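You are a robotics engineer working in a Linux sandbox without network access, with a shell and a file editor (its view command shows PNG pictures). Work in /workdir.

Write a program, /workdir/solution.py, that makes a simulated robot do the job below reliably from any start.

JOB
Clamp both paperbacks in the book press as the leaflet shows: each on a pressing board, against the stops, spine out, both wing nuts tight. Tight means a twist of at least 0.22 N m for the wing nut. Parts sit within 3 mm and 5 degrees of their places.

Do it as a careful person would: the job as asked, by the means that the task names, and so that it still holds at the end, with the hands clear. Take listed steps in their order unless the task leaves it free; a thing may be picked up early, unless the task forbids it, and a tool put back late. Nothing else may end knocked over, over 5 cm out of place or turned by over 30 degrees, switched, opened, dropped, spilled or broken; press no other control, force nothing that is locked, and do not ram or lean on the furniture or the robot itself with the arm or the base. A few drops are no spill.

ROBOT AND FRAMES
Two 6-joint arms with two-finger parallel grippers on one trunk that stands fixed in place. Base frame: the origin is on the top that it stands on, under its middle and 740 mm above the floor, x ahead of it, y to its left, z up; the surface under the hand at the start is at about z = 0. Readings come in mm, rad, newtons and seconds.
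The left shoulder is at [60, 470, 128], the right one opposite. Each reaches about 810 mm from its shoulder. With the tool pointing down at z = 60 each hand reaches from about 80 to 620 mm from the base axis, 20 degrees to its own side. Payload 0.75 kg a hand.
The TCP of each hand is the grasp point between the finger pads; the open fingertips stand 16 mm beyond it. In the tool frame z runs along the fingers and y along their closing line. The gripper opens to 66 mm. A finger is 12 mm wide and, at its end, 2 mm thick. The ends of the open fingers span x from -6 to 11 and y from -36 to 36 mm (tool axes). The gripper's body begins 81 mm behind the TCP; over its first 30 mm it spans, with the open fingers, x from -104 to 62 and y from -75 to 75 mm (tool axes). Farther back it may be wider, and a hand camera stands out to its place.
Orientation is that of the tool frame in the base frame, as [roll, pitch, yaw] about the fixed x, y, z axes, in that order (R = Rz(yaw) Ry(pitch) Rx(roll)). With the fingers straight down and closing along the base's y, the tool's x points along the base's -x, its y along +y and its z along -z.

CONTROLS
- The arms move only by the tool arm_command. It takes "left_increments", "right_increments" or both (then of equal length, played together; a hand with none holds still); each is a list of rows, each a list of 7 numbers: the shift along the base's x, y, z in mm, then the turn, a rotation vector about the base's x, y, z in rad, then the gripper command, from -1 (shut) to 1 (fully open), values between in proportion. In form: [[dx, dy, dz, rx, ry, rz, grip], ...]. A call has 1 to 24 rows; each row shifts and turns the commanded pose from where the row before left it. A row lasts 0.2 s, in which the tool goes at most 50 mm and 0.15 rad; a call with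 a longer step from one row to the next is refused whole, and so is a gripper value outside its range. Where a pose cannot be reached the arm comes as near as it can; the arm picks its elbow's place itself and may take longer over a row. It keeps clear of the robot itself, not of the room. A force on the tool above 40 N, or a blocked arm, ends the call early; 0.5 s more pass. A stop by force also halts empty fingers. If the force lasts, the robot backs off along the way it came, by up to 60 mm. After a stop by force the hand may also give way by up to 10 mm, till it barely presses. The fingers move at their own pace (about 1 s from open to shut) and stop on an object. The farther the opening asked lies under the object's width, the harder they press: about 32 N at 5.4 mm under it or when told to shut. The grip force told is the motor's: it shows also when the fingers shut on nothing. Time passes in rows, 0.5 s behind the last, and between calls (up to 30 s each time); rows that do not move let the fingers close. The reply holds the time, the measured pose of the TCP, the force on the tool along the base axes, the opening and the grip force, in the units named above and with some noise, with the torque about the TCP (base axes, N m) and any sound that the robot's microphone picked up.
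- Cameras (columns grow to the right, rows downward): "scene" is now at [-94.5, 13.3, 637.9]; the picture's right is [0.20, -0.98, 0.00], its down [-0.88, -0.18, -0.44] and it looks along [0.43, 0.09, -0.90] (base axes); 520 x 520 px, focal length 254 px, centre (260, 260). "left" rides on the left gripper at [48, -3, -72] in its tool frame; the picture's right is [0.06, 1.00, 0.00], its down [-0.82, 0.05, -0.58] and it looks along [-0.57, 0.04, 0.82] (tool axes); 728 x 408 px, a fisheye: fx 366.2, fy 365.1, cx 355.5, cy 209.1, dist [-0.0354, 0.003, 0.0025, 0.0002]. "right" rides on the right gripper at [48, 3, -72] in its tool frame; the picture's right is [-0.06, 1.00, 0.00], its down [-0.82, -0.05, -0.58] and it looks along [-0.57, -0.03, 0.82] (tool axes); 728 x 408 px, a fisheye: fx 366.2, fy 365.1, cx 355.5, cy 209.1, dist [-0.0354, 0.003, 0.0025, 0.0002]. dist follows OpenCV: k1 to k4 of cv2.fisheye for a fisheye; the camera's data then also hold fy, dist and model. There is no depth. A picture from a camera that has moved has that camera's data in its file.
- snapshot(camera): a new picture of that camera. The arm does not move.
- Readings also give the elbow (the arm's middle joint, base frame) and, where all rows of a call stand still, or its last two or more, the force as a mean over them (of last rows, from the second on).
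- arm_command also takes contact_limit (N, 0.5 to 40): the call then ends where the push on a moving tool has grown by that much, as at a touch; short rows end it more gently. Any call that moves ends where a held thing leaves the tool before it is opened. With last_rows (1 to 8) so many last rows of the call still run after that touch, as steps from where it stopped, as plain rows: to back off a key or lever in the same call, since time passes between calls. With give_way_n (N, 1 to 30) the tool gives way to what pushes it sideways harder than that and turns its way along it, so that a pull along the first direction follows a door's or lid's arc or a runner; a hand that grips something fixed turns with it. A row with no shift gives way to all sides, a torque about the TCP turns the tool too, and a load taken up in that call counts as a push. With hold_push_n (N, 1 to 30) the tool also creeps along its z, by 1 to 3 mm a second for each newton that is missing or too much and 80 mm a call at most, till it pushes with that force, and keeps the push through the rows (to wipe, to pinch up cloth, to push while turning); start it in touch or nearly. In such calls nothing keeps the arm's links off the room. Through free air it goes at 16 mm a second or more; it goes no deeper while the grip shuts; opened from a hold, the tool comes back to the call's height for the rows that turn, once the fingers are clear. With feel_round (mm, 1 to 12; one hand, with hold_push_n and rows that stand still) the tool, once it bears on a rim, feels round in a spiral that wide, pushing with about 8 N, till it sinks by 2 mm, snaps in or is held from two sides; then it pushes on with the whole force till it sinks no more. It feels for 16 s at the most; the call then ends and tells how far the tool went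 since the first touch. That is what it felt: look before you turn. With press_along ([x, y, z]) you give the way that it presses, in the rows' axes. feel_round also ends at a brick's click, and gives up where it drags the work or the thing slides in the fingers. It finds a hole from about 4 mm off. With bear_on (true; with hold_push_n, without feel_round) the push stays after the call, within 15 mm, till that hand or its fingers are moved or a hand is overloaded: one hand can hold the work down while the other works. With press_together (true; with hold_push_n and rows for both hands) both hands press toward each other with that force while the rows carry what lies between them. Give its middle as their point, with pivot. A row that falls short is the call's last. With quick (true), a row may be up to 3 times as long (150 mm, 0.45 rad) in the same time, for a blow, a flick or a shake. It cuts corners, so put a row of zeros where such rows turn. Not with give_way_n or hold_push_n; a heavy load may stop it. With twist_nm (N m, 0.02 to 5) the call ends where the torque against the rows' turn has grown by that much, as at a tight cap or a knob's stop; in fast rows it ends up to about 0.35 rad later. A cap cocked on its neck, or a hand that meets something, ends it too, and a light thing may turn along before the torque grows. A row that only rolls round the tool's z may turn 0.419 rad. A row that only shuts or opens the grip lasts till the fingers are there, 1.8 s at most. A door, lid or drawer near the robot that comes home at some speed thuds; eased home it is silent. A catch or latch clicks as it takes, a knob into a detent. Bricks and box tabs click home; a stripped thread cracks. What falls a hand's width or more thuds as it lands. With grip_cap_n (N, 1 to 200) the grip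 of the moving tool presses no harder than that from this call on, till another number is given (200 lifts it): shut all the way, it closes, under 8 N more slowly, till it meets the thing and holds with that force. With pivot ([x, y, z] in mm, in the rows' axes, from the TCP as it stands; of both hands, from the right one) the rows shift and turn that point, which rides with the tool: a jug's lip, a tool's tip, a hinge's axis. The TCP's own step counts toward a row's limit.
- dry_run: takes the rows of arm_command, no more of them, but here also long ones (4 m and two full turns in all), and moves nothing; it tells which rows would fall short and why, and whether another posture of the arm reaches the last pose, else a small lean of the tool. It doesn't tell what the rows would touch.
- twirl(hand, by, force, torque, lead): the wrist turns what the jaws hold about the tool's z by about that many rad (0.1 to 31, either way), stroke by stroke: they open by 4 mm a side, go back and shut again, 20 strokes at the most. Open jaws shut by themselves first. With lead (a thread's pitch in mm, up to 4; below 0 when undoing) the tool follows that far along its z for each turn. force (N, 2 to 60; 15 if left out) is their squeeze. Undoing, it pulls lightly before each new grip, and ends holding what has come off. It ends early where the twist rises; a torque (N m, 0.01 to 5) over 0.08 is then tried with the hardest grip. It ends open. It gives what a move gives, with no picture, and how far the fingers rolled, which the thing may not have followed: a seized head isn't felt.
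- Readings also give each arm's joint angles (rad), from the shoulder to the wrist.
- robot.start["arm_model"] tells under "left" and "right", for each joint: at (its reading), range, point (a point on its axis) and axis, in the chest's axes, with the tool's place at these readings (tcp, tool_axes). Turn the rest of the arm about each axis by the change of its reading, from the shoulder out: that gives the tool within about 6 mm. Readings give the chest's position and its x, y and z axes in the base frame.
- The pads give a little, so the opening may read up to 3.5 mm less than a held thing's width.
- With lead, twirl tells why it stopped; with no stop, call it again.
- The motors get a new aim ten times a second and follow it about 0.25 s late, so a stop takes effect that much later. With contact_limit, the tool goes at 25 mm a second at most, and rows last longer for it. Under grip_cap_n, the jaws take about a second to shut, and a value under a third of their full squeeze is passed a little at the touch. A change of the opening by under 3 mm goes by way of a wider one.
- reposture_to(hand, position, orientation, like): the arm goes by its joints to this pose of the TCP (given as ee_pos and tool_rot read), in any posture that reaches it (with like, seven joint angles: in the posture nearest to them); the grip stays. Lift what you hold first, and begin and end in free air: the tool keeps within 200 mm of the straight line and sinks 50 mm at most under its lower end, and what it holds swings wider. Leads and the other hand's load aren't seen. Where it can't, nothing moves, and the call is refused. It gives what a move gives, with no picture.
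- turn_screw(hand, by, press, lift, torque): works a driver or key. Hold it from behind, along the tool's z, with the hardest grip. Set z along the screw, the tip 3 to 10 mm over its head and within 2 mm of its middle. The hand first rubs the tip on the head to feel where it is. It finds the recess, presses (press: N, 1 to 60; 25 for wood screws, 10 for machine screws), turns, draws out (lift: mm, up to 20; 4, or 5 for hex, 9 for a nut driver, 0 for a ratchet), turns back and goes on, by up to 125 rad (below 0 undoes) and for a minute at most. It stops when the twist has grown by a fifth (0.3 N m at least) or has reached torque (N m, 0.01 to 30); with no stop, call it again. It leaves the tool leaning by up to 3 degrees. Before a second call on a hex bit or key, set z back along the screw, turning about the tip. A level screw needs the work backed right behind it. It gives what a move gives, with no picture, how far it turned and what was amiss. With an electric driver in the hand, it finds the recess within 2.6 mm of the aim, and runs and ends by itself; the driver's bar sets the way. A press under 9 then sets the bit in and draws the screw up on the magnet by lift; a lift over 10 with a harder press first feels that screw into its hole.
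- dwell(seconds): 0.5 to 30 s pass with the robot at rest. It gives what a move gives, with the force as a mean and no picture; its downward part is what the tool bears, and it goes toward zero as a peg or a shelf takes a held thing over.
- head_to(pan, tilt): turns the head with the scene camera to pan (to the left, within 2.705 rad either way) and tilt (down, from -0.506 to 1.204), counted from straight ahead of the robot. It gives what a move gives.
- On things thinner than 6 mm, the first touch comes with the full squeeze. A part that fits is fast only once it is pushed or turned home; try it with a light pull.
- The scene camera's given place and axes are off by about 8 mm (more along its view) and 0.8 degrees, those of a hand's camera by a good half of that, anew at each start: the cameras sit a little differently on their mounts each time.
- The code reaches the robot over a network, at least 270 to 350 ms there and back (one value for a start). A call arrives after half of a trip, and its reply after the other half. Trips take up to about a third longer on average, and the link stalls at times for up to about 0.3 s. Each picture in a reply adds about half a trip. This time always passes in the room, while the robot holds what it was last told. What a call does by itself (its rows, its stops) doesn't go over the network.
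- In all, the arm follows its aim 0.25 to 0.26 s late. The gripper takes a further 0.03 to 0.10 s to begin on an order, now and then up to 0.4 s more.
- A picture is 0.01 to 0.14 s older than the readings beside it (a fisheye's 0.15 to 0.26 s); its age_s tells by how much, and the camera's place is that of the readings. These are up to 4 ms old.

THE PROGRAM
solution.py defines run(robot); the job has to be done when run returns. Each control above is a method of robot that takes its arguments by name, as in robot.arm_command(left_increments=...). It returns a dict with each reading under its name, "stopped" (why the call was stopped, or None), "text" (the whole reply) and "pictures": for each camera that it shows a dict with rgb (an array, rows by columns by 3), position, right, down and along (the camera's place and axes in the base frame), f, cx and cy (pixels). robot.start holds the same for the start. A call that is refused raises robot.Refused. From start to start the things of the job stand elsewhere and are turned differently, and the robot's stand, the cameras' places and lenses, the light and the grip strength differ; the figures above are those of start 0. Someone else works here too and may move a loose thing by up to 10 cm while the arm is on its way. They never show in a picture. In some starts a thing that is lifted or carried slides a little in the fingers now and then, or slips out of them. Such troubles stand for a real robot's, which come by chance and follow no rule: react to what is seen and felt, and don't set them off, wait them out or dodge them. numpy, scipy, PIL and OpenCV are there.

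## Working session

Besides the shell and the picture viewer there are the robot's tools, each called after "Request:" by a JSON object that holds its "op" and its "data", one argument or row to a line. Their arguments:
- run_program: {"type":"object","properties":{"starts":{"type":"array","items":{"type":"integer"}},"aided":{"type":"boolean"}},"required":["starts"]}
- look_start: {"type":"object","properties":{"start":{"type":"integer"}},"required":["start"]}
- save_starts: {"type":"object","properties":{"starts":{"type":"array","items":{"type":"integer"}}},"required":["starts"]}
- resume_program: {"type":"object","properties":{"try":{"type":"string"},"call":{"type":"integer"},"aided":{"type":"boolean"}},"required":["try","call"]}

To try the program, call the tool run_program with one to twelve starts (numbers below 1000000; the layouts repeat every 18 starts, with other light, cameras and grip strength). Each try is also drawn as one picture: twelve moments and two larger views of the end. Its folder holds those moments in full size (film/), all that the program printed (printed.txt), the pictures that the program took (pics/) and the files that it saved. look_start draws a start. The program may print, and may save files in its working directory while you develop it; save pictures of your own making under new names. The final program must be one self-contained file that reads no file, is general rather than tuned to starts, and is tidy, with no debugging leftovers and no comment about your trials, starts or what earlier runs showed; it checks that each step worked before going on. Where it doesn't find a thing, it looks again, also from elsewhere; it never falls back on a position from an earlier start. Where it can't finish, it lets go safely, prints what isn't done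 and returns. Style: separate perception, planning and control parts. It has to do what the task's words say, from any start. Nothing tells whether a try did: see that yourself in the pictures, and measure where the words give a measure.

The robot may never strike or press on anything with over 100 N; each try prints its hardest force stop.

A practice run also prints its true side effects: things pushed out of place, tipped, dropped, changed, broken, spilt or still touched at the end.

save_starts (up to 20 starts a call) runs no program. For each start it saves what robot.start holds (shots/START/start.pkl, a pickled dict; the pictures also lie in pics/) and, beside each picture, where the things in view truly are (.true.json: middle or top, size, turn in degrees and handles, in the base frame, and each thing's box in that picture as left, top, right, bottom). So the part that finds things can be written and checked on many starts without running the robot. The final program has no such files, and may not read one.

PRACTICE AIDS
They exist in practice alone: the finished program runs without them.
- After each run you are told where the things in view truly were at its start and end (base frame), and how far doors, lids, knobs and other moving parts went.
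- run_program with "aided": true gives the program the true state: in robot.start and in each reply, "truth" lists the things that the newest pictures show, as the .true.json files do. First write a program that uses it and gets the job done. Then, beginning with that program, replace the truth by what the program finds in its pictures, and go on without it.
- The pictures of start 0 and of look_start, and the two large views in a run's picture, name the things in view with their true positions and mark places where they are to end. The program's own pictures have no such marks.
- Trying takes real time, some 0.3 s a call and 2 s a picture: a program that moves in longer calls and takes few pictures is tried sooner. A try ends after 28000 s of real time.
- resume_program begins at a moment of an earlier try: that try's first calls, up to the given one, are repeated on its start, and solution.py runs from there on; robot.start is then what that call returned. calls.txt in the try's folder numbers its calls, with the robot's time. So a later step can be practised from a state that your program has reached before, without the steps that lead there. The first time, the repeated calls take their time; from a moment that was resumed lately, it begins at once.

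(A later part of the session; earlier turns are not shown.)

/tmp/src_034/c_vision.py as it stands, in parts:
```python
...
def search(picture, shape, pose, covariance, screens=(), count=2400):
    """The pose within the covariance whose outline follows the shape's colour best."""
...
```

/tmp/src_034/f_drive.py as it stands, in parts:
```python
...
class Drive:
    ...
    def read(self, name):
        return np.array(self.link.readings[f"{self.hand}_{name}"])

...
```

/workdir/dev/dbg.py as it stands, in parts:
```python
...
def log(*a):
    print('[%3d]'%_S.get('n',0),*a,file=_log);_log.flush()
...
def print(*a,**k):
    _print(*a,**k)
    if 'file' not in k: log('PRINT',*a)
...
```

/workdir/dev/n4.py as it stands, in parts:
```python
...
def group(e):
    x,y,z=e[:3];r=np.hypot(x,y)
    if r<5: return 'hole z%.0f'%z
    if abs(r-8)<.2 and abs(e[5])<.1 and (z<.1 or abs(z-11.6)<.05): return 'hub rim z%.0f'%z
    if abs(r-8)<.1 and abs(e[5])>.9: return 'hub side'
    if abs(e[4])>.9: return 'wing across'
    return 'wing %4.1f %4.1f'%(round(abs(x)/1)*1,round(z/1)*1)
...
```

View /workdir/runs/034_start96/film.png

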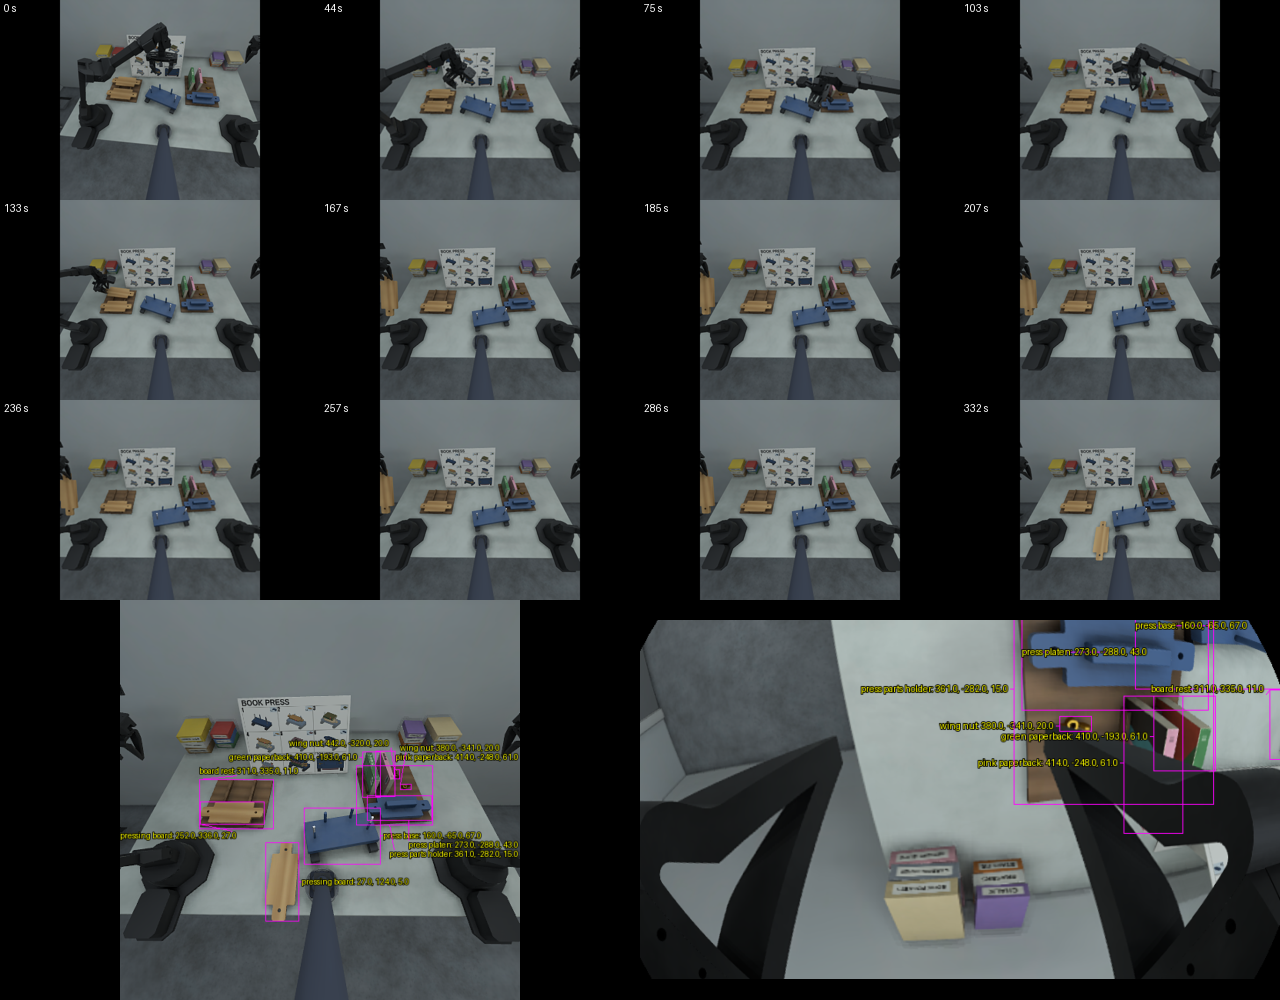

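```bash
cd /workdir && python dev/mont.py /tmp/m.png 2 1 0 runs/034_start96/ov_0038_left.jpg runs/034_start96/ov_0042_left.jpg runs/034_start96/ov_0045_left.jpg runs/034_start96/ov_0049_left.jpg; cat src/b2_things.py; sed -n 1,140p src/b_parts.py
```

```text
Grasp = collections.namedtuple("Grasp", "pose width opening cost")
STANDING = turn(-np.pi / 2 * X)


class Thing:
    """Something on the table, with the ways to grasp it.

    Its rests are the poses that it may lie in, the two steadiest first; its tumbles those in which it may lean on something.
    """

    def __init__(self, name, shape, rests=(), grasps=(), tumbles=(), spins=False):
        self.name, self.shape, self.grasps, self.spins = name, shape, grasps, spins
        self.rests, self.tumbles = list(rests), list(tumbles)

    def shun(self, failed):
        """Makes a grasp that failed, and those like it, dearer."""
        self.grasps = [grasp._replace(cost=grasp.cost + 6 * (np.dot((1, 60), separation(grasp.pose, failed.pose)) < 22))
                       for grasp in self.grasps]


def grasps_at(point, closing, along, leans, depth, width, spare, cost=0.0, sides=(1, -1)):
    """Grasps that meet a point at a depth behind the fingertips and lean about the closing line."""
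    return [Grasp(pointing(point, side * closing, along) @ turn(lean * DEG * Y) @ shift(-2.3 * (depth < 10.5), 0, depth - FINGERTIP),
                  width, min(width + spare, 66), cost + abs(lean) / 20)
            for side in sides for lean in leans]


def makeshift_grasps(shape, pose):
    """Level grasps from all sides of a small thing at this pose. They hold it somehow, so they have no width."""
    grasps = []
    for heading in np.arange(0, 180, 15) * DEG:
        frame = inverse(pose) @ turn(heading * Z)
        points = carry(inverse(frame), shape.edges[:, :3])
        low, high = points.min(0), points.max(0)
        middle = carry(frame, (points[:, 0].mean(), (low[1] + high[1]) / 2, low[2] + 8))
        grasps += grasps_at(middle, frame[:3, 1], -frame[:3, 2], (-42, -28, 0, 28, 42), 3.5, 0, high[1] - low[1] + 10)
    return grasps


def toppled(shape, tilt, roll):
    """The pose of a shape on the table that is rolled about its own z and then tilted, both in degrees."""
    pose = turn(tilt * DEG * X) @ turn(roll * DEG * Z)
    return shift(-carry(pose, shape.edges[:, :3])[:, 2].min() * Z) @ pose


def make_board():
    grasps = [grasp for end, (depth, cost) in itertools.product((-1, 1), ((10, 0.0), (5.9, 4.0)))
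              for grasp in grasps_at((end * 91, 0, 4.5), -end * Y, -Z, [0], depth, 40, 16, cost, sides=[1])]
    return Thing("pressing board", eared_shape("board", BOARD_THICK), [shift(0, 0, 0)], grasps)


def make_platen():
    return Thing("platen", platen_shape(), [shift(0, 0, 0)], grasps_at((0, 0, 36), Y, -Z, range(-30, 31, 10), 16, 20, 30))


def make_book(colour):
    grasps = grasps_at((0, -BOOK_WIDTH / 2, 0), Z, Y, range(-45, 46, 15), 23, BOOK_THICK[colour], 26)
    return Thing(f"{colour} paperback", book_shape(colour), [shift(0, 0, BOOK_WIDTH / 2) @ STANDING], grasps)


def make_nut():
    """It is held by the tips of its wings or by its hub; in a tight spot with less opening, or by one wing."""
    grasps = grasps_at((0, 0, 18), X, -Z, [0], 11, NUT_SPAN, 17)
    grasps += grasps_at((0, 0, 18), X, -Z, (-42, -30, -15, 15, 30, 42), 9, NUT_SPAN, 17, 1.0)
    grasps += grasps_at((0, 0, 18), X, -Z, (-117, -90, -80, 80, 90, 117), 2.5, NUT_SPAN, 14, 3.0)
    grasps += grasps_at((0, 0, 8), Y, -Z, (-42, -30, -15, 0, 15, 30, 42), 4, 16, 18, 2.0)
    grasps += grasps_at((0, 0, 18), X, -Z, (-155, -140, 140, 155), 2.5, NUT_SPAN, 14, 3.0)
    grasps += [grasp._replace(opening=grasp.width + 7, cost=grasp.cost + 5) for grasp in grasps]
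    for side in (-1, 1):
        grasps += grasps_at((side * 16, 0, 18), Y, -Z, (-25, 0, 25), 5, 4, 11, 16.0)
        grasps += grasps_at((0, 0, 18), carry(turn(side * 13 * DEG * Z), X), -Z, (-110, -90, -75, 75, 90, 110), 2.5, NUT_SPAN, 13, 4.0)
    shape = nut_shape()
    rests = [shift(0, 0, 0)] + [toppled(shape, *angles) for angles in ((117, 0), (90, -16), (90, 16))]
    tumbles = [toppled(shape, tilt, roll) for tilt in range(25, 180, 30) for roll in range(-60, 91, 30)]
    return Thing("wing nut", shape, rests, grasps, tumbles, spins=True)


# ============================================================================
# The things of the job and the robot's hand, each in its own frame
# ============================================================================

class Shape:
    """Edge samples to match with pictures, and boxes that stand for the solid.

    A row of edges holds a point, the tangent, the normals of the two faces, whether
    the edge shows only as an outline, and whether it borders the shape's colour.
    Of a glossy shape only the outline is sure to show.
    """

    def __init__(self, colour=None, step=5.0, glossy=False):
        self.colour, self.step, self.glossy = colour, step, glossy
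        self.edges, self.boxes = np.zeros((0, 14)), np.zeros((0, 2, 3))

    def line(self, a, b, one, other, smooth=False, tinted=True):
        a, b = np.array(a, float), np.array(b, float)
        count = max(1, round(np.linalg.norm(b - a) / self.step))
        points = a + np.outer((np.arange(count) + 0.5) / count, b - a)
        rest = np.tile([*unit(b - a), *one, *other, smooth, tinted], (count, 1))
        self.edges = np.vstack([self.edges, np.hstack([points, rest])])

    def border(self, a, b, face, outward, tinted=True):
        """An edge that is an outline from wherever the face is seen."""
        self.line(a, b, face, 0.1 * np.asarray(outward) - face, tinted=tinted)

    def prism(self, outline, low, high, frame=np.eye(4), tinted=True, foot=True):
        up = frame[:3, 2]
        bottom, top = (carry(frame, [(x, y, z) for x, y in outline]) for z in (low, high))
        sides = np.cross(unit(top - np.roll(top, 1, axis=0)), up)
        for i in range(len(outline)):
            self.line(top[i - 1], top[i], up, sides[i], tinted=tinted)
            if foot:
                self.line(bottom[i - 1], bottom[i], -up, sides[i], tinted=tinted)
            corner = np.cross(sides[i - 1], sides[i]) @ up
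            if corner > 0:
                self.line(bottom[i - 1], top[i - 1], sides[i - 1], sides[i], corner < 0.55, tinted)

    def solid(self, one, other):
        self.boxes = np.vstack([self.boxes, [np.sort([one, other], axis=0)]])

    def block(self, one, other, **options):
        (x0, y0, z0), (x1, y1, z1) = np.sort([one, other], axis=0)
        self.prism([(x0, y0), (x1, y0), (x1, y1), (x0, y1)], z0, z1, **options)
        self.solid(one, other)

    def rod(self, x, y, radius, low, high, **options):
        self.prism(circle(x, y, radius), low, high, **options)
        for a, b in ((0.92, 0.38), (0.38, 0.92), (0.7, 0.7)):
            self.solid((x - a * radius, y - b * radius, low), (x + a * radius, y + b * radius, high))

    def hole(self, x, y, radius, height, facing=Z):
        rim = circle(x, y, radius)
        for i in range(len(rim)):
            self.line((*rim[i - 1], height), (*rim[i], height), facing, facing, tinted=False)

    def hull(self):
        """Points along the edges of the boxes."""
        points = []
        for low, high in self.boxes:
            ticks = [np.linspace(a, b, int((b - a) / 14) + 2) for a, b in zip(low, high)]
            grid = np.array(list(itertools.product(*ticks)))
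            points.append(grid[(np.isclose(grid, low) | np.isclose(grid, high)).sum(1) >= 2])
        return np.vstack(points)

    def bounds(self):
        return np.array([self.boxes[:, 0].min(0), self.boxes[:, 1].max(0)])


def circle(x, y, radius, count=20):
    angles = np.arange(count) * 2 * np.pi / count
    return np.column_stack([x + radius * 1.008 * np.cos(angles), y + radius * 1.008 * np.sin(angles)])


def rounded(corners, radii):
    """The outline through right-angled corners, each rounded off."""
    corners, outline = np.array(corners, float), []
    for i, (corner, radius) in enumerate(zip(corners, radii)):
        back, ahead = unit(corners[i - 1] - corner), unit(corners[(i + 1) % len(corners)] - corner)
        outline += [corner + radius * (back * (1 - np.sin(t)) + ahead * (1 - np.cos(t)))
                    for t in np.linspace(0, np.pi / 2, 4)]
    return outline


STUD_X, STUD_TOP, THREAD_END, STOP_Y, BED = 90.0, 134.0, 102.0, 47.0, 50.0
BOARD_THICK, PLATEN_THICK, BOOK_LENGTH, BOOK_WIDTH = 9.0, 16.0, 148.0, 105.0
BOOK_THICK = {"green": 20.0, "pink": 17.0}
HANDLE_TOP, NUT_SPAN, PITCH, THREAD_START = 42.0, 43.0, 1.25, 128.0
FINGERTIP = 16.0


def press_shape():
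    """The origin is on the table between the studs; y points to the stops."""
    shape = Shape("blue")
    shape.block((-120.2, -44, 23.7), (120.2, 62, BED - 1.7))
    for side in (-1, 1):
        shape.block((side * 86.5, -70, 0), (side * 115, 70, 23.7), tinted=False)
        shape.rod(side * STUD_X, 0, 3.9, BED, STUD_TOP - 1, tinted=False, foot=False)
        shape.hole(side * STUD_X, 0, 3, STUD_TOP)
        shape.rod(side * 45, STOP_Y + 5, 4.8, BED, 111, foot=False)
    return shape


def eared_shape(colour, thickness):
    """A plate with an ear at each end and a hole in each ear; the origin is under its middle."""
    shape = Shape(colour)
    half = [(76, -44), (76, -20), (116, -20), (116, 20), (76, 20), (76, 44)]
    shape.prism(rounded(half + [(-x, -y) for x, y in half], (4, 3, 8, 8, 3, 4) * 2), 0, thickness)
    shape.solid((-75, -43, 0), (75, 43, thickness))
    shape.solid((-114, -19, 0), (114, 19, thickness))
    for side in (-1, 1):
        shape.hole(side * STUD_X, 0, 4.7, thickness)
        shape.hole(side * STUD_X, 0, 4.7, 0, -Z)
    return shape


def platen_shape():
    shape = eared_shape("blue", PLATEN_THICK)
    shape.block((-54.5, -9.7, PLATEN_THICK), (54.5, 9.7, HANDLE_TOP), foot=False, tinted=False)
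    return shape


def book_shape(colour):
    """The origin is in the middle; the spine faces -y and the front cover +z."""
    shape = Shape(colour)
    half = np.array([BOOK_LENGTH, BOOK_WIDTH, BOOK_THICK[colour]]) / 2
    shape.block(-half, half)
    return shape


def nut_shape():
    """The origin is under the hub; the wings stand along x."""
    shape = Shape("brass", 1.8, glossy=True)
    shape.rod(0, 0, 7.95, 0, 11.6)
    shape.hole(0, 0, 4.25, 11.6)
    shape.hole(0, 0, 4.25, 0, -Z)
    wing = [(7.8, 2.9), (16.1, 6.0), (21.5, 14.3), (21.5, 21.2), (18.3, 24), (13.3, 24), (7.8, 11.7)]
```

View /tmp/m.png

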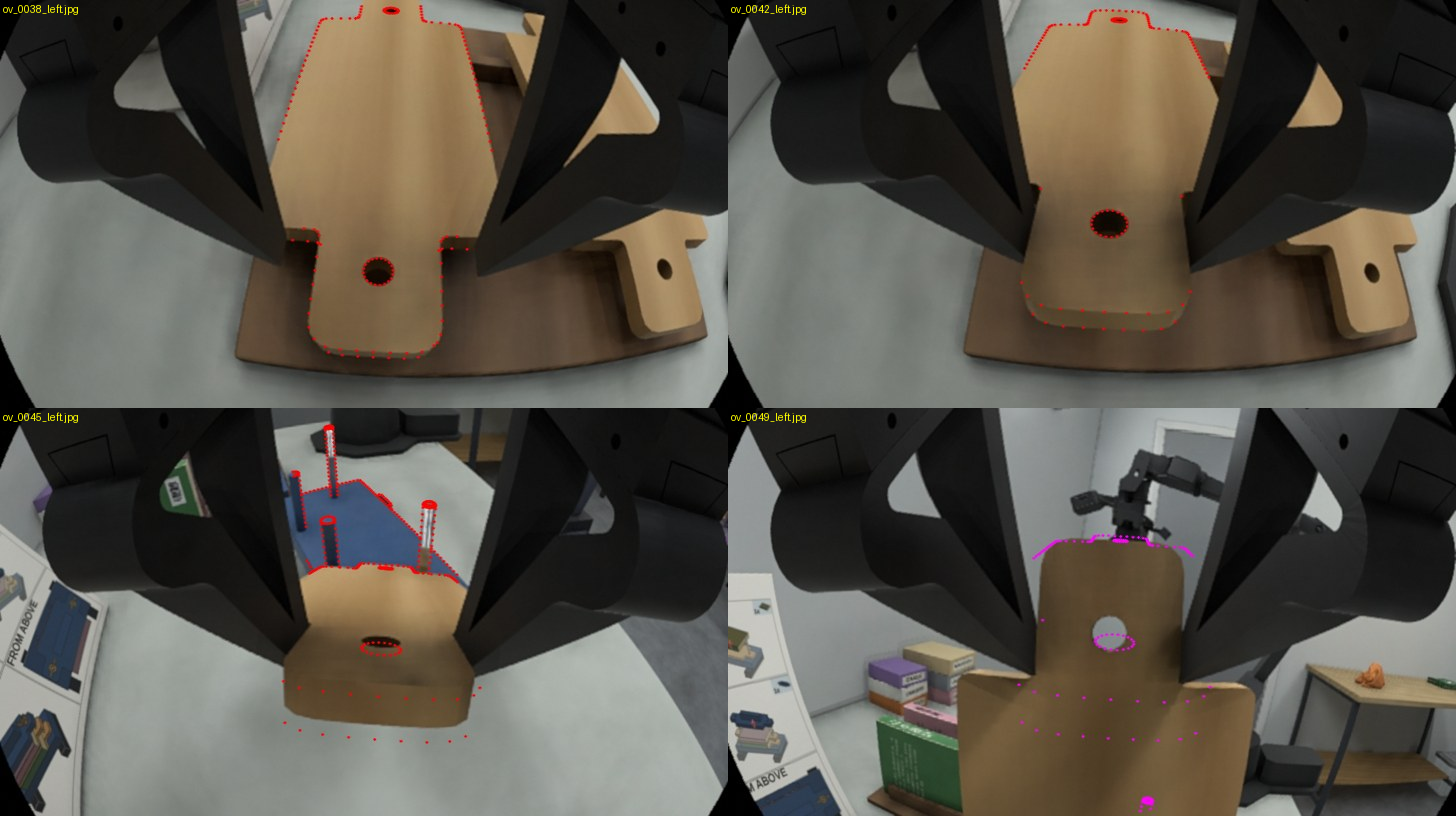

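```bash
cd /workdir && cat > /tmp/droop.py <<'EOF'
import re,glob
rows=[]
for f in sorted(glob.glob('runs/0[23]*_start*/log.txt')):
    L=open(f).read().split('\n');seqs=[];cur=None;F=None
    for i,l in enumerate(L):
        if 'PLAN pressing board' in l: cur=[];seqs.append(cur)
        m=re.search(r'see \w+ pressing board (OK|FAIL).*held \[(.*)\]',l)
        if m and cur is not None:
            v=[float(x) for x in m.group(2).split()]
            cur.append(abs(v[4]) if m.group(1)=='OK' else -1)
        m=re.search(r'hold .*gap (39|40)\.\d+ ([\d.]+)',l)
        if m and F is None: F=float(m.group(2))
    if F and f[5:8]>='024': rows.append((F,f[5:-8],[s[:6] for s in seqs if s]))
for F,n,s in sorted(rows): print('%.1f'%F,n,' | '.join(' '.join('%.0f'%x for x in q) for q in s))
EOF
python /tmp/droop.py
```

```text
19.8 027_start43 14 19 19 20 19 19 | 11 19 19 20 20 20
19.9 027_start36 6 6 6 7 7 7 | 14 14 15 15 15 15
19.9 027_start53 0 0 0 1 2 2 | 3 5 6 6 6 6
20.8 028_start63 1 0 0 2 0 0 | 0 0 0 0 1 0
21.1 027_start50 7 8 8 10 10 10 | 0 0 0 0 0 0
21.7 026_start10 0 1 2 3 4 4 | 54 | 53 53 | 53
22.4 025_start24 0 0 0 0 0 1 | 9 11 12 12 13 13
22.9 026_start24 4 6 7 7 8 7 | -1 -1 -1 -1 50 -1
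23.2 024_start19 6 6 6 6 7 6 | 0 6 12 17 17 18
23.2 025_start23 4 10 11 12 12 12
23.4 026_start23 0 0 0 5 14 22
23.8 031_start77 2 2 2 3 6 6 | 2 8 10 10 11 16
24.8 027_start49 2 13 15 15 15 15 | 2 9 11 11 12 12
26.1 030_start71 0 0 0 4 4 5
26.3 034_start100 0 0 0 0 1 1 | 0 0 0 0 0 1
26.4 028_start71 0 0 0 0 0 0 | 0 0 14 21 24 23
26.9 025_start34 9 10 15 15 15 15 | 12 19 19 25 25 25
26.9 034_start93 0 0 0 0 0 1 | 0 0 0 0 0 1
27.8 028_start64 0 | 0 0 0 0 0 0 | 0 5 5 6 6 6
28.4 026_start7 0 0 0 0 0 0
28.5 034_start98 0 0 8 8 8 9 | 14 19 19 19 19 20
29.5 026_start35 0 0 0 1 2 2
29.7 028_start70 0 0 0 0 1 1 | 0 0 0 0 1 0
29.7 034_start96 10 42 -1 | -1 | -1 | -1 | -1 | -1 | -1 | -1 | -1
29.8 025_start35 0 0 0 1 1 1
30.0 034_start101 1 1 1 4 4 5 | 0 0 0 7 7 7
30.2 028_start59 0 0 0 1 1 1 | 0 0 0 0 0 0
30.3 031_start73 0 0 1 1 1 1 | 0 0 0 0 0 0
30.4 025_start27 1 14 16 16 17 17 | 0 0 0 1 0 0
30.9 025_start32 0 0 0 0 0 0 | 0 0 0 0 1 1
30.9 027_start42 0 0 0 0 0 0 | 0 0 0 0 0 0
31.0 026_start32 0 0 0 0 1 1
31.0 028_start65 0 7 14 15 15 15 | 0 0 7 7 7 7
31.9 028_start66 0 0 0 0 0 0 | 0 5 5 9 9 10
32.0 027_start51 0 0 0 0 0 0 | 0 9 9 12 12 12
32.1 025_start22 0 0 0 0 1 2 | 2 2 2 2 2 2 | 16 | 16
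32.3 027_start46 1 1 1 1 0 0 | 0 0 0 0 0 0
32.4 031_start87 2 11 15 15 15 15 | 9 22 22 22 22 22
32.4 034_start90 0 0 0 0 0 0 | 0 0 0 0 1 1
32.5 024_start18 0 0 0 0 0 0 | 1 1 1 1 1 1
32.5 028_start62 0 0 0 0 0 0 | 0 0 0 0 1 1
32.5 031_start81 0 0 5 5 5 5 | 1 1 1 0 0 0
32.5 034_start94 0 0 0 0 0 0 | 0 0 0 15 15 15
32.5 034_start95 0 0 0 0 2 2 | 0 0 0 0 1 2
32.6 027_start41 0 0 0 0 1 1 | 0 0 0 1 2 2
32.6 031_start76 0 0 0 -1 0 3 | 0 0 0 0 0 1
32.7 025_start29 0 0 0 1 1 2 | 4 5 5 | 2 2 2 2 3 3
32.7 026_start26 0 0 0 0 0 0
32.7 027_start47 2 2 2 3 4 4 | 0 0 0 0 1 2
32.7 028_start56 0 0 0 0 0 0 | 0 0 0 0 1 0
32.7 028_start57 0 0 0 4 4 4 | 0 4 8 13 14 14
32.7 031_start85 0 0 0 0 0 0 | 0 0 0 0 0 0
32.7 031_start89 0 0 0 0 0 1 | 0 0 12 12 12 11
32.8 028_start61 0 0 0 0 0 0 | 0 8 12 12 13 13
32.8 034_start91 0 0 0 5 6 5 | 0 0 0 0 0 0
32.8 034_start97 0 5 5 10 10 10 | 0 0 0 0 0 0
32.9 024_start20 0 0 0 0 0 0 | 0 0 0 0 0 0
32.9 025_start38 0 0 0 0 0 1 | 0 0 0 0 1 1
32.9 034_start92 7 8 8 9 9 9 | 1 4 4 7 7 8
33.0 025_start30 1 1 1 1 0 0 | 0 0 0 0 0 1
33.0 027_start40 0 0 0 0 0 0 | 0 0 0 0 0 1
33.0 031_start72 0 0 0 0 1 1 | 0 0 0 5 5 5
33.0 031_start78 0 5 5 9 9 9 | 0 0 0 5 5 5
33.0 031_start88 0 5 5 5 5 5 | 0 0 0 0 0 1
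33.1 024_start21 0 | 0 4 4 4 4 4 | 0 0 0 0 0 0
33.1 025_start31 0 0 0 0 0 1 | 0 4 4 4 4 4
33.1 026_start29 0 0 0 0 2 5
33.1 034_start99 0 0 0 0 0 1 | 0 0 0 0 2 2
33.2 025_start26 0 0 0 0 0 0 | 0 0 0 0 0 0
33.2 026_start22 5 8 9 10 10 10
33.2 027_start44 0 0 0 0 0 0 | 0 0 0 0 0 1
33.2 028_start67 0 0 0 0 0 0 | 0 0 0 0 1 1
33.2 031_start80 0 0 0 0 0 0 | 0 0 0 0 0 0
33.3 026_start15 0 0 0 0 0 0
33.3 031_start86 0 9 13 13 13 13 | 0 0 0 0 0 1
```

```bash
cd /workdir && sed -n 140,234p src/b_parts.py; cat src/i_plan.py
```

```text
    wing = [(7.8, 2.9), (16.1, 6.0), (21.5, 14.3), (21.5, 21.2), (18.3, 24), (13.3, 24), (7.8, 11.7)]
    for side in (-1, 1):
        shape.prism(wing, -2, 2, from_axes(side * X, Z, -side * Y, 0 * Z))
        shape.solid((side * 12.5, -2, 13), (side * 21, 2, 22))
        shape.solid((side * 7, -2, 6), (side * 16, 2, 13))
    return shape


RACK_SLOTS = {"green": (-85, 55), "pink": (-29.5, 55)}


def rack_shape():
    """The parts holder: a plate with ribs on either side of each book, and two rails."""
    shape = Shape("wood")
    shape.prism([(-120, -140), (120, -140), (120, 140), (-120, 140)], 0, 8)
    shape.solid((-120, -140, 0), (120, 140, 5))
    for (colour, (x, y)), side in itertools.product(RACK_SLOTS.items(), (-1, 1)):
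        middle = x + side * (BOOK_THICK[colour] / 2 + 4)
        shape.block((middle - 2.5, y - 60, 8), (middle + 2.5, y + 60, 30), tinted=False, foot=False)
    for side in (-1, 1):
        shape.block((side * 45.5, -127, 8), (side * 54.5, -49, 22), tinted=False, foot=False)
    return shape


def leaflet_shape():
    """A sheet that leans back on its stand and faces -y."""
    shape = Shape()
    for low in range(0, 265, 38):
        shape.solid((-210, low / 2 - 100, low), (210, 96, low + 38))
    return shape


def leaflet_marks(across, up):
    """Points on the leaflet that lie so far from the middle of each of its nine drawings."""
    cells = [(x + across, y + up, 0) for x in (-135, 0, 135) for y in (46, 129, 212)]
    return carry(shift(0, -96, 0) @ turn(63 * DEG * X), cells)


MOUNTS = {"left": from_twist([47.3, -2.8, -71.1, -0.4901, -0.4617, 1.4598]),
          "right": from_twist([47.6, 2.9, -72.1, -0.4691, -0.4980, 1.5748])}
FINGER = np.array([(7.29, 0.53, 16.0), (-2.61, 0.53, 16.0), (-24.26, 6.29, -46.2), (7.29, 2.91, 16.0),
                   (15.72, 21.12, -26.2), (17.6, 25.4, -37.2), (25, 26.4, -45.2), (27, 26.4, -56), (22, 6.3, -60),
                   (-30, 7, -70), (-24, 27, -60)])
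FINGER_ENDS, FINGER_TAPERS = FINGER[[1, 0]] * (1, 0, 1), (19 * DEG, 11 * DEG)


def on_finger(points, gap, side):
    return (np.asarray(points) + gap / 2 * Y) * (1, side, 1)


def fingers_shape(gap):
    """The outline of the fingers as the hand's own camera sees it, in the tool frame."""
    shape = Shape("finger", 2.0)
    for side in (-1, 1):
        corners = on_finger(FINGER, gap, side)
        for a, b, outward in ((0, 1, Z), (1, 2, -side * Y), (0, 3, Z), (3, 4, side * Y), (4, 5, side * Y)):
            shape.border(corners[a], corners[b], unit(MOUNTS["left"][:3, 3] - corners[a]), outward)
        window = on_finger([(7.76, 6.88, -39.2), (9.15, 6.88, -44.4), (19.14, 6.88, -54.7)], gap, side)
        for a, b in zip(window, window[1:]):
            shape.border(a, b, unit(MOUNTS["left"][:3, 3] - a), Z, tinted=False)
    return shape


@functools.cache
def hand_shape(gap):
    """The room that a hand takes, in the tool frame."""
    shape = Shape()
    steps = (16, 10, 2, -8, -20, -36, -81)
    for side, (front, back) in itertools.product((-1, 1), zip(steps, steps[1:])):
        depth = min(FINGERTIP - back, 60)
        shape.solid(*on_finger([(-3 - 0.35 * depth, 0, back), (7.5 + 0.2 * depth, 3 + 0.44 * depth, front)], gap, side))
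    shape.solid((-40, -75, -125), (40, 75, -81))
    shape.solid((-104, -30, -150), (62, 30, -81))
    shape.solid((34, -22, -81), (62, 22, -62))
    shape.solid((-36, -36, -235), (36, 36, -111))
    return shape


@functools.cache
def limb_shape(length, half_width=36.0):
    shape = Shape()
    shape.solid((4 - half_width, -half_width, -30), (half_width - 4, half_width, length + 20))
    return shape


def body_shape(shoulders):
    """The camera's mast and the feet of the arms, in the base frame."""
    shape = Shape()
    shape.solid((-46, -46, 0), (46, 46, 45))
    shape.solid((-40, -24, 45), (24, 24, 720))
    for x, y, z in shoulders:
        shape.rod(x, y, 100, 0, z + 20)
    return shape


# ============================================================================
# Planning: which hand takes a thing how, and where it hands the thing over
# ============================================================================

# A thing's poses that one grasp has to serve, the first being where it rests
Stop = collections.namedtuple("Stop", "poses cost")
Leg = collections.namedtuple("Leg", "hand grasp stop final")

# Turning a nut with the fingertips: their gap, the roll before they meet the wings, and the wrist's range
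STROKE_GAP, FREE_ROLL, ROLL_END = 24.0, 52 * DEG, 2.9


def stop_at(pose, cost=0.0, rise=40.0):
    return Stop(np.array([pose, shift(rise / 2 * Z) @ pose, shift(rise * Z) @ pose]), cost)


def nearer_hand(point):
    return HANDS[int(point[1] < 0)]


def lowest(shape, pose):
    return carry(pose, shape.hull)[:, 2].min()


class Planner:
    """Chooses hands, grasps and places by reach and by room."""

    LOW_THINGS, REGRASP = 36.0, 7.0
    BODY = np.array([(x, side * y, z) for x, y, z in ((62, 22, -62), (-104, 30, -81), (40, 75, -81), (-40, 75, -81)) for side in (-1, 1)])

    def __init__(self, world, router):
        self.world, self.router = world, router
        self.bare = lambda points: np.zeros(points.shape[:-1], bool)

    def strain(self, hand, tools):
        """How awkward these tool poses are; infinite where the arm can't take them.

        The hand's body comes down among the low things only where the table was seen to be bare.
        """
        layout, tools = tools.shape[:-2], tools.reshape(-1, 4, 4)
        joints, spare = self.world.joints_for(hand, tools)
        body = tools[:, 2, 3] + (tools[:, 2, :3] @ self.BODY.T).min(1)
        allowed = self.router.allows(hand, joints, spare) & (body > 15)
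        low = allowed & (body < self.LOW_THINGS)
        corners = tools[low, None, :3, 3] + self.BODY @ tools[low, :3, :3].transpose(0, 2, 1)
        allowed[low] = (self.bare(corners * (1, 1, 0)) | (corners[..., 2] > self.LOW_THINGS)).all(1)
        room = self.world.drives[hand].arm.room(joints)
        cost = np.maximum(60 - spare, 0) / 10 + 5 * np.maximum(0.35 - room, 0) + np.arccos(np.clip(-tools[:, 2, 2], -1, 1))
        cost += np.maximum(np.abs(joints[:, 3]) - 1, 0) + np.maximum(70 - body, 0) / 20 + 8 * low
        return np.where(allowed, cost, np.inf).reshape(layout)

    def roomy(self, hand, tools, gap, but=(), margin=3.0):
        """Whether the hand and its forearm keep off the things at all these tool poses."""
        obstacles = self.router.obstacles(but)
        return all(self.router.room(self.router.limbs(hand, joints, gap), obstacles, -margin - 3) > margin
                   for joints in self.world.joints_for(hand, tools)[0])

    def choose(self, options, but=(), gap=66.0, margin=3.0):
        """Of (cost, hand, tool poses) the cheapest that can be done, as (hand, tool poses)."""
        options = [(cost + self.strain(hand, np.array(tools)).max(), hand, tools) for cost, hand, tools in options]
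        for cost, hand, tools in sorted(options, key=lambda option: option[0]):
            if np.isfinite(cost) and self.roomy(hand, tools, gap, but, margin):
                return hand, tools
        return None, None

    def viewpoint(self, hand, point, distance, unlike=()):
        """A tool pose from which the hand's camera looks at a point, near the present one or unlike others."""
        options, now = [], self.world.tool(hand)
        for heading, lean, farther in itertools.product(range(0, 360, 30), (0, 20, 35, -12, -24), (1.0, 1.4)):
            tool = turn(heading * DEG * Z) @ turn(lean * DEG * Y) @ pointing(0 * Z, Y, -Z)
            tool = shift(point - carry(tool @ MOUNTS[hand], farther * distance * Z)) @ tool
            turns = [separation(tool, other)[1] for other in unlike]
            cost = -3 * min(*turns, 1.6) if turns else 2 * separation(tool, now)[1]
            options.append((cost + 12 * (lean < 0) + 12 * (farther > 1), hand, [tool]))
        _, tools = self.choose(options, margin=25.0)
        return tools and tools[0]

    def turner(self, nut):
        """The hand that can roll right round with its fingertips at a nut, and its lean as a rotation vector."""
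        leans = [0 * Z] + [lean * DEG * np.array([np.cos(heading), np.sin(heading), 0])
                           for lean in range(4, 33, 4) for heading in np.arange(0, 360, 15) * DEG]
        options = []
        for hand, lean in itertools.product(HANDS, leans):
            tool = between_wings(self.world.pose(nut), lean)
            rolls = np.linspace(-ROLL_END, ROLL_END, 12) - self.world.joints_for(hand, tool)[0][5]
            options.append((60 * lean @ lean, hand, [tool @ turn(roll * Z) for roll in rolls]))
        hand, tools = self.choose(options, [nut], STROKE_GAP)
        return hand, hand and angle_between(tools[0][:3, 2], -Z) * unit(np.cross(tools[0][:3, 2], Z))

    def pusher(self, book, face, way, gap):
        """The hand that can push a book's face so far up to this pose, and its pose in the face's frame."""
        options = [(cost, hand, [face @ tool, face @ shift(-(way + 14) * Y) @ tool]) for hand in HANDS for cost, tool in pushes(book, gap)]
        hand, tools = self.choose(options, [book], gap)
        return hand, hand and inverse(face) @ tools[0]

    def free_places(self, thing, bare, rests):
        """Stops on the bare table where a thing may be set down in one of these poses, at any turn."""
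        places = np.array(list(itertools.product(range(-20, 500, 30), range(-300, 301, 30), [0])))
        stops = []
        for rest, yaw in itertools.product(rests, np.arange(0, 360, 30) * DEG):
            pose = turn(yaw * Z) @ rest
            footprint = carry(pose, thing.shape.hull) * (1, 1, 0)
            stops += [stop_at(shift(place) @ pose, self.REGRASP) for place in places[bare(places[:, None] + footprint).all(1)]]
        return stops

    def makeshift_leg(self, thing, bare):
        """A leg that takes a small thing, held anyhow, to the bare table between the arms."""
        pose = self.world.pose(thing)
        rest = shift(*-pose[:2, 3], -lowest(thing.shape, pose)) @ pose
        places = [stop._replace(cost=np.hypot(*stop.poses[0][:2, 3] - (150, 0)) / 40) for stop in self.free_places(thing, bare, [rest])]
        leg = self.next_leg(thing, places, grasps=makeshift_grasps(thing.shape, pose), margin=12.0)
        return leg and leg._replace(final=False)

    def next_leg(self, thing, targets, between=(), grasps=None, margin=-0.5):
        """The first leg of the cheapest way that takes a thing to one of the targets, by way of other places if need be."""
        pose, holder = self.world.pose(thing), self.world.holder(thing)
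        ways = [(hand, grasp) for hand in HANDS for grasp in grasps or thing.grasps]
        if holder:
            tool = inverse(self.world.values[thing])
            alike = min(range(len(ways)), key=lambda i: np.dot((1, 60), separation(ways[i][1].pose, tool)))
            ways.append((holder, ways[alike][1]._replace(pose=tool)))
        stops = [stop_at(pose), *targets, *between]
        final = np.isin(np.arange(len(stops)), np.arange(len(targets)) + 1)
        poses, costs = np.array([stop.poses for stop in stops]), np.array([stop.cost for stop in stops])
        floors = np.array([min(lowest(thing.shape, stop.poses[0]), 12) for stop in stops])
        table = np.zeros((len(stops), len(ways)))
        for i, (hand, grasp) in enumerate(ways):
            tools = np.concatenate([poses @ grasp.pose, poses[:, :1] @ grasp.pose @ shift(-30 * Z)], axis=1)
            strain = self.strain(hand, tools).max(1)
            tips = tools[:, 0, 2, 3] + (tools[:, 0, 2, :3] @ FINGER_ENDS.T).min(1)
            as_held = bool(holder) and i == len(ways) - 1
            allowed = ((tips > floors - 2.5) | as_held) & (final | (strain < 4.5) | (np.arange(len(stops)) == 0))
            table[:, i] = np.where(allowed, strain + grasp.cost / 2, np.inf)
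        if holder:
            table[0] = [np.inf] * (len(ways) - 1) + [0]
        for _ in range(400):
            chain = self.cheapest(table, costs, final)
            if chain is None:
                break
            tight = [(stop, way) for stop, way in chain
                     if not (holder and stop == 0)
                     and not self.serves(thing, stops[stop], *ways[way], margin if final[stop] else 12.0 if stop else -0.5)]
            if not tight:
                return Leg(*ways[chain[0][1]], stops[chain[1][0]], final[chain[1][0]])
            for stop, way in tight:
                table[stop, way] = np.inf
        return None

    def serves(self, thing, stop, hand, grasp, margin):
        """Whether there is room for a grasp at a stop."""
        return self.roomy(hand, stop.poses @ grasp.pose, grasp.opening, [thing], margin)

    @staticmethod
    def cheapest(table, costs, final):
        """The cheapest chain of (stop, way) pairs from stop 0 to a final stop."""
        to_go = np.where(final, costs, np.inf)
        for _ in range(2):
            held = (table + to_go[:, None]).min(0)
            to_go = np.where(final, costs, costs + (table + held).min(1))
            to_go[0] = np.inf
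        stop, chain = 0, []
        while not final[stop]:
            held = (table + to_go[:, None]).min(0)
            way = (table[stop] + held).argmin()
            if not np.isfinite(table[stop, way] + held[way]):
                return None
            chain += [(stop, way), ((table[:, way] + to_go).argmin(), way)]
            stop = chain[-1][0]
        return chain


def plate_stops(press, height):
    """A board or the platen at its height in the press, either way round, and over the studs."""
    return [Stop(np.array([press @ flat(0, 0, level, yaw) for level in (height + over, STUD_TOP, STUD_TOP + 12)]), cost)
            for yaw in (0, np.pi) for over, cost in ((6, 0.0), (12, 3 * Planner.REGRASP))]


def wiggle(size):
    """Shifts and turns that rub a plate's two holes round on the studs."""
    k = np.arange(1, 23)
    sizes = size * np.interp(k, (0, 4, 10, 19, 22), (0, 0, 1, 1, 0))
    return np.column_stack([0.8 * sizes * np.cos(1.05 * k), sizes * np.sin(1.05 * k), sizes * np.sin(0.65 * k) / 130])


def star(size, heading):
    """Shifts and turns that rub a plate to and fro, each time in another direction."""
    k = np.arange(1, 23)
    sizes = size * np.interp(k, (0, 2, 19, 22), (0, 1, 1, 0))
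    out, headings = sizes * np.sin(2 * np.pi * k / 7), heading + 0.15 * k
    return np.column_stack([out * np.cos(headings), out * np.sin(headings), sizes * np.sin(0.65 * k) / 325])


def guesses():
    """Shifts and turns at which to try a plate on the studs, the likeliest first."""
    steps = sorted(itertools.product((0, -1, 1), repeat=3), key=lambda step: np.abs(step).sum())
    return np.array([steps[0], *steps[:15]]) * (2.4, 2.4, DEG)


BOOK_SHORT, BOOK_RETREAT, END_GAP = 25.0, 34.0, 34.0


def book_tilted(book, height, tilt):
    """In the press's frame: a book that stands on its fore edge, short of the stops, with the spine raised."""
    return turn(-tilt * X, np.array([0, STOP_Y - BOOK_SHORT, height])) @ shift(-BOOK_SHORT * Y) @ book_seat(book, height)


def book_seat(book, height):
    return shift(0, STOP_Y - BOOK_WIDTH / 2, height + book.shape.bounds[1, 2])


def book_stops(press, book, height):
    """A tilted book on its board, and where the hand would have it with the spine let down and in drawing back."""
    stops = []
    for tilt in np.array([30, 37, 44, 51, 58]) * DEG:
        tilted, spine = book_tilted(book, height, tilt), -BOOK_WIDTH / 2 * Y
        lowered = shift(carry(book_tilted(book, height, 0) - tilted, spine) - 6 * Y) @ tilted @ shift(17 * Z)
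        stops.append(Stop(press @ np.array([tilted, lowered, lowered @ shift(-BOOK_RETREAT * Y)]), abs(tilt - 37 * DEG) * 6))
    return stops


def book_face(side):
    """In a book's frame, the middle of its spine (side 0) or of an end, with y pointing into the book."""
    return flat(side * BOOK_LENGTH / 2, 0, 0, side * np.pi / 2) if side else shift(0, -BOOK_WIDTH / 2, 0)


def pushes(book, gap):
    """Tool poses, in a face's frame, that meet a book with both fingertips so far apart; each with its cost."""
    options, thickness = [], np.ptp(book.shape.bounds[:, 2])
    for turned, lean, cant in itertools.product((0, 1), np.array([-30, -20, -10, 0, 10, 22, 35, 50, 60]) * DEG, (0, -7, 7)):
        tool = turn(cant / gap * Y) @ turn(lean * X) @ pointing(0 * Z, (2 * turned - 1) * X, -Z)
        bulge = (thickness / 2 + 2) * max(np.tan(FINGER_TAPERS[turned] - lean), 0)
        tool = shift((0, -bulge, -2 + abs(cant) / 4) - carry(tool, FINGER_ENDS[turned])) @ tool
        options.append((2 * abs(lean - 22 * DEG) + bulge / 4 + abs(cant) / 3 + 2.5 * turned, tool))
    return options


def on_stud(side, level, yaw=0.0):
    return flat(side * STUD_X, 0, level, yaw)


def nut_stops(press, sides):
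    """A nut on one of these studs at any turn: where its thread starts, and over the stud."""
    return [Stop(press @ np.array([on_stud(side, level, yaw) for level in (THREAD_START, STUD_TOP + 8, STUD_TOP + 24)]), 0.0)
            for side in sides for yaw in np.arange(0, 360, 15) * DEG]


def between_wings(nut, lean):
    """The tool pose with the fingertips on either side of a nut's hub, leaning by a rotation vector."""
    height = 11 + 9 * np.linalg.norm(lean)
    return shift(carry(nut, height * Z)) @ turn(lean) @ flat(0, 0, FINGERTIP, yaw_of(nut)) @ pointing(0 * Z, Y, -Z)
```

```bash
cd /workdir && awk '/STEP 4/{f=1} f' runs/034_start95/log.txt | cut -c1-230 | grep -vE "see scene (press|platen|wing|parts)" | head -50
```

```text
[205] STEP 4 seat_book t 518.1 cpu 81
[205] SAVED step4 call 205
[205] PLAN pink paperback places 0 0.0s None
[208]  see scene pink paperback OK (159 0.96 0.49) chi 1 d [ 3.2 -2.5 -1.3 -0.3  0.2 -0.5] at [ 401.  -184.2   65. ] yaw 179.7 up [ -0.4 -57.2  -3. ] 
[208] SCAN [('press', [367, 21, 66], -169), ('pink ', [401, -184, 65], 180), ('plate', [273, -222, 34], 89), ('wing ', [734, 673, 20], -176), ('wing ', [703, 688, 14], 132), ('parts', [356, -218, 15], -90), ('leafl', [634, 60, 133
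[208] PLAN pink paperback places 1116 0.4s ('right', 'grasp', [3], 'via', array([130. ,   0. ,  52.5, -80.9, -46.7,  46.7]))
[212]  see right pink paperback OK (49 0.88 0.74) chi 3 d [-3.8  3.2  1.2 -0.  -0.7  0.7] at [ 404.4 -185.4   61.5] yaw -179.9 up [ -0.1 -57.2  -3. ] 
[214]  see right pink paperback OK (49 1.00 0.81) chi 10 d [-5.8  1.4  0.7  0.1 -0.2  1.6] at [ 408.1 -186.5   59. ] yaw -179.7 up [  0.2 -57.2  -2.9] 
[217]  see right pink paperback OK (50 0.98 0.80) chi 5 d [-1.5 -0.4 -0.1  0.2 -0.1  1. ] at [ 408.6 -186.6   59.1] yaw -179.7 up [  0.3 -57.2  -2.8] 
[221]  see right pink paperback OK (36 0.92 0.83) chi 3 d [-2.6 -0.9  0.   0.7 -0.1  0.4] at [ 407.5 -187.8   88.3] yaw -179.7 up [  0.3 -57.3  -1.5] held [-2.4 -5.3 -0.2  0.4  0.   0.4]
[221] hold right at [ 406.9 -189.3  128.6]  F [  0.1  -0.4 -11.3] T [ 0.18 -0.31  0.  ] gap 16.4 32.3
[224]  see right pink paperback OK (37 0.95 0.77) chi 3 d [-0.6 -0.6  0.4  0.4 -0.2  0.2] at [129.7  -1.5  98.9] yaw 60.2 up [-49.7  28.4   0.6] held [-2.8 -5.7  0.   0.6 -0.   0.6]
[224] hold right at [130.8   0.4 138.7]  F [ -2.5 -19.3  -5.2] T [-0.33  0.    0.03] gap 16.4 32.4
[231]  see right pink paperback OK (49 0.96 0.85) chi 3 d [ 1.7  1.6  1.8 -0.2 -0.2 -1. ] at [128.4   3.7  52.1] yaw 60.1 up [-49.7  28.5  -0.2] 
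[231] PLAN pink paperback places 0 0.0s ('left', 'grasp', [10], 'final', array([ 363.7,   35.4,  126.4,   -4.9,   53.8, -160.8]))
[235]  see left pink paperback OK (49 0.96 0.82) chi 1 d [-0.4  0.4  0.3 -0.1  0.4 -0.1] at [128.3   3.7  52. ] yaw 59.9 up [-49.6  28.7  -0.2] 
[237]  see left pink paperback OK (49 0.94 0.73) chi 5 d [-2.6  1.3 -0.  -0.  -0.   0.9] at [127.7   3.2  51.8] yaw 59.9 up [-49.6  28.7  -0.2] 
[239]  see left pink paperback OK (49 0.84 0.62) chi 0 d [-0.2  0.1 -0.  -0.1 -0.   0. ] at [127.7   3.1  51.8] yaw 59.9 up [-49.6  28.7  -0.3] 
[245]  see left pink paperback OK (37 0.89 0.58) chi 1 d [ 1.5 -1.3 -0.2 -0.1  0.3  0.6] at [126.2   5.9  84.1] yaw 59.4 up [-49.3  29.2   0.6] held [ 1.8 -1.6 -0.1 -0.   0.3  0.6]
[245] hold left at [125.1   3.4 128. ]  F [ 0.6 -1.  -9.7] T [-0.39  0.08  0.02] gap 16.3 33.2
[246] STOPPED arm_command stopped in row 10 (left hand): the held thing left the tool; the commanded pose is now the measured one
[246] PRINT Trouble: the left hand was stopped in row 10 (left hand): the held thing left the tool; the commanded pose is now the measured one.
[246] CLEAR left at [177.2 112.  238.5]  F [-2.9 11.9 -5.8] T [0.34 0.01 0.03] gap 0.0 25.7
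[250] CLEAR right at [ 264.1 -495.4  306.6]  F [-1.5  0.9 -3.1] T [-0.03 -0.22 -0.01] gap 43.5 0.1
[255] SCAN [('press', [366, 21, 67], -169), ('plate', [273, -222, 34], 89), ('wing ', [734, 673, 20], -176), ('wing ', [703, 689, 14], 132), ('parts', [356, -219, 15], -90), ('leafl', [634, 60, 133], -85), ('pink ', [179, -2, 65],
[255] PLAN pink paperback places 0 0.0s ('left', 'grasp', [10], 'final', array([ 363.5,   35.7,  126.4,   -4.9,   53.8, -160.8]))
[258]  see left pink paperback FAIL (47 0.36 -0.01) (62 0.60 0.28) chi 1 d [ 1.6 -1.8  0.5  0.1 -0.8 -0.4] at [179.   -2.1  65.3] yaw 136.4 up [-39.5 -41.5  -1.9] 
[261] SCAN [('press', [366, 21, 67], -169), ('plate', [273, -223, 34], 89), ('wing ', [734, 673, 20], -176), ('wing ', [703, 689, 14], 132), ('parts', [356, -219, 15], -90), ('leafl', [634, 60, 133], -85), ('pink ', [154, 38, 49],
[261] PLAN pink paperback places 0 0.1s ('left', 'grasp', [10], 'final', array([ 363.5,   35.7,  126.4,   -4.9,   53.8, -160.8]))
[264]  see left pink paperback FAIL (47 0.30 0.13) (49 0.29 0.14) chi 1 d [ 0.  -1.1 -0.  -0.1  0.5 -0.2] at [154.1  38.3  49.5] yaw -109.1 up [ 54.1 -18.8   1.2] 
[268] SCAN [('press', [367, 21, 67], -169), ('plate', [274, -223, 34], 89), ('wing ', [734, 673, 20], -176), ('wing ', [703, 689, 14], 132), ('parts', [356, -219, 15], -90), ('leafl', [634, 60, 133], -85), ('pink ', [154, 38, 50],
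[268] PLAN pink paperback places 0 0.0s ('left', 'grasp', [10], 'final', array([ 363.6,   35.7,  126.4,   -4.9,   53.8, -160.8]))
[271]  see left pink paperback FAIL (49 0.33 0.14) (46 0.33 0.15) chi 1 d [-0.1  1.7  0.7 -0.1  0.5 -0.2] at [154.1  38.2  49.6] yaw -109.1 up [ 54.1 -18.8   1.1] 
[275] SCAN [('press', [367, 21, 67], -169), ('plate', [273, -223, 34], 89), ('wing ', [733, 673, 20], -176), ('wing ', [703, 689, 14], 132), ('parts', [356, -219, 15], -90), ('leafl', [634, 60, 133], -85), ('pink ', [154, 38, 49],
[275] PLAN pink paperback places 0 0.1s ('left', 'grasp', [10], 'final', array([ 363.6,   35.7,  126.4,   -4.9,   53.8, -160.8]))
[278]  see left pink paperback FAIL (46 0.33 0.15) (43 0.33 0.14) chi 1 d [ 0.  -0.6  0.1 -0.1  0.6 -0.2] at [154.2  38.2  49.3] yaw -109.2 up [ 54.1 -18.9   1.1] 
[282] SCAN [('press', [367, 21, 67], -169), ('plate', [274, -223, 34], 89), ('wing ', [733, 673, 20], -176), ('wing ', [703, 689, 14], 132), ('parts', [356, -219, 15], -90), ('leafl', [634, 60, 133], -85), ('pink ', [157, 37, 49],
[282] PLAN pink paperback places 0 0.0s ('left', 'grasp', [10], 'final', array([ 363.6,   35.7,  126.4,   -4.9,   53.8, -160.8]))
[285]  see left pink paperback FAIL (47 0.34 0.13) (45 0.33 0.13) chi 4 d [ 0.1 -1.9  0.3 -0.1  1.1 -0.5] at [156.8  37.4  48.7] yaw -108.7 up [ 54.3 -18.3  -1.7] 
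[289] SCAN [('press', [367, 21, 67], -169), ('plate', [274, -223, 34], 89), ('wing ', [733, 673, 20], -176), ('wing ', [702, 689, 14], 132), ('parts', [356, -219, 15], -90), ('leafl', [634, 60, 133], -85), ('pink ', [154, 38, 49],
[289] PLAN pink paperback places 0 0.1s ('left', 'grasp', [10], 'final', array([ 363.6,   35.7,  126.4,   -4.9,   53.8, -160.8]))
[292]  see left pink paperback FAIL (47 0.32 0.14) (44 0.32 0.16) chi 1 d [-0.  -0.1 -0.6  0.   0.5 -0.1] at [154.3  38.1  49.2] yaw -109.2 up [ 54.1 -18.9   1.1] 
[296] SCAN [('press', [367, 21, 67], -169), ('plate', [274, -223, 34], 89), ('wing ', [733, 673, 20], -176), ('wing ', [702, 689, 14], 132), ('parts', [356, -219, 15], -90), ('leafl', [634, 60, 133], -85), ('pink ', [177, 7, 64], 
[296] PLAN pink paperback places 0 0.0s ('left', 'grasp', [10], 'final', array([ 363.6,   35.7,  126.4,   -4.9,   53.8, -160.8]))
[298]  see left pink paperback FAIL (45 0.22 0.01) (69 0.58 0.23) chi 1 d [ 0.2 -2.1  1.5 -0.1 -0.3 -0.1] at [177.1   6.9  64.5] yaw 128.0 up [-45.2 -35.2  -2.6] 
[301] SCAN [('press', [367, 21, 67], -169), ('plate', [274, -223, 34], 89), ('wing ', [733, 673, 20], -176), ('wing ', [702, 689, 14], 132), ('parts', [356, -219, 15], -90), ('leafl', [634, 60, 133], -85), ('pink ', [154, 38, 50],
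[301] PLAN pink paperback places 0 0.0s ('left', 'grasp', [10], 'final', array([ 363.6,   35.7,  126.4,   -4.9,   53.8, -160.8]))
[304]  see left pink paperback FAIL (47 0.32 0.15) (47 0.34 0.15) chi 2 d [-0.1  2.   0.8 -0.2  0.7 -0.1] at [154.1  38.1  49.5] yaw -109.1 up [ 54.1 -18.8   1.2] 
[304] PRINT Trouble: the pink paperback doesn't stay where it was.
[304] CLEAR left at [151.3  30.4 201.5]  F [-1.9 14.  -4.2] T [ 0.22  0.13 -0.03] gap 43.1 0.1
```

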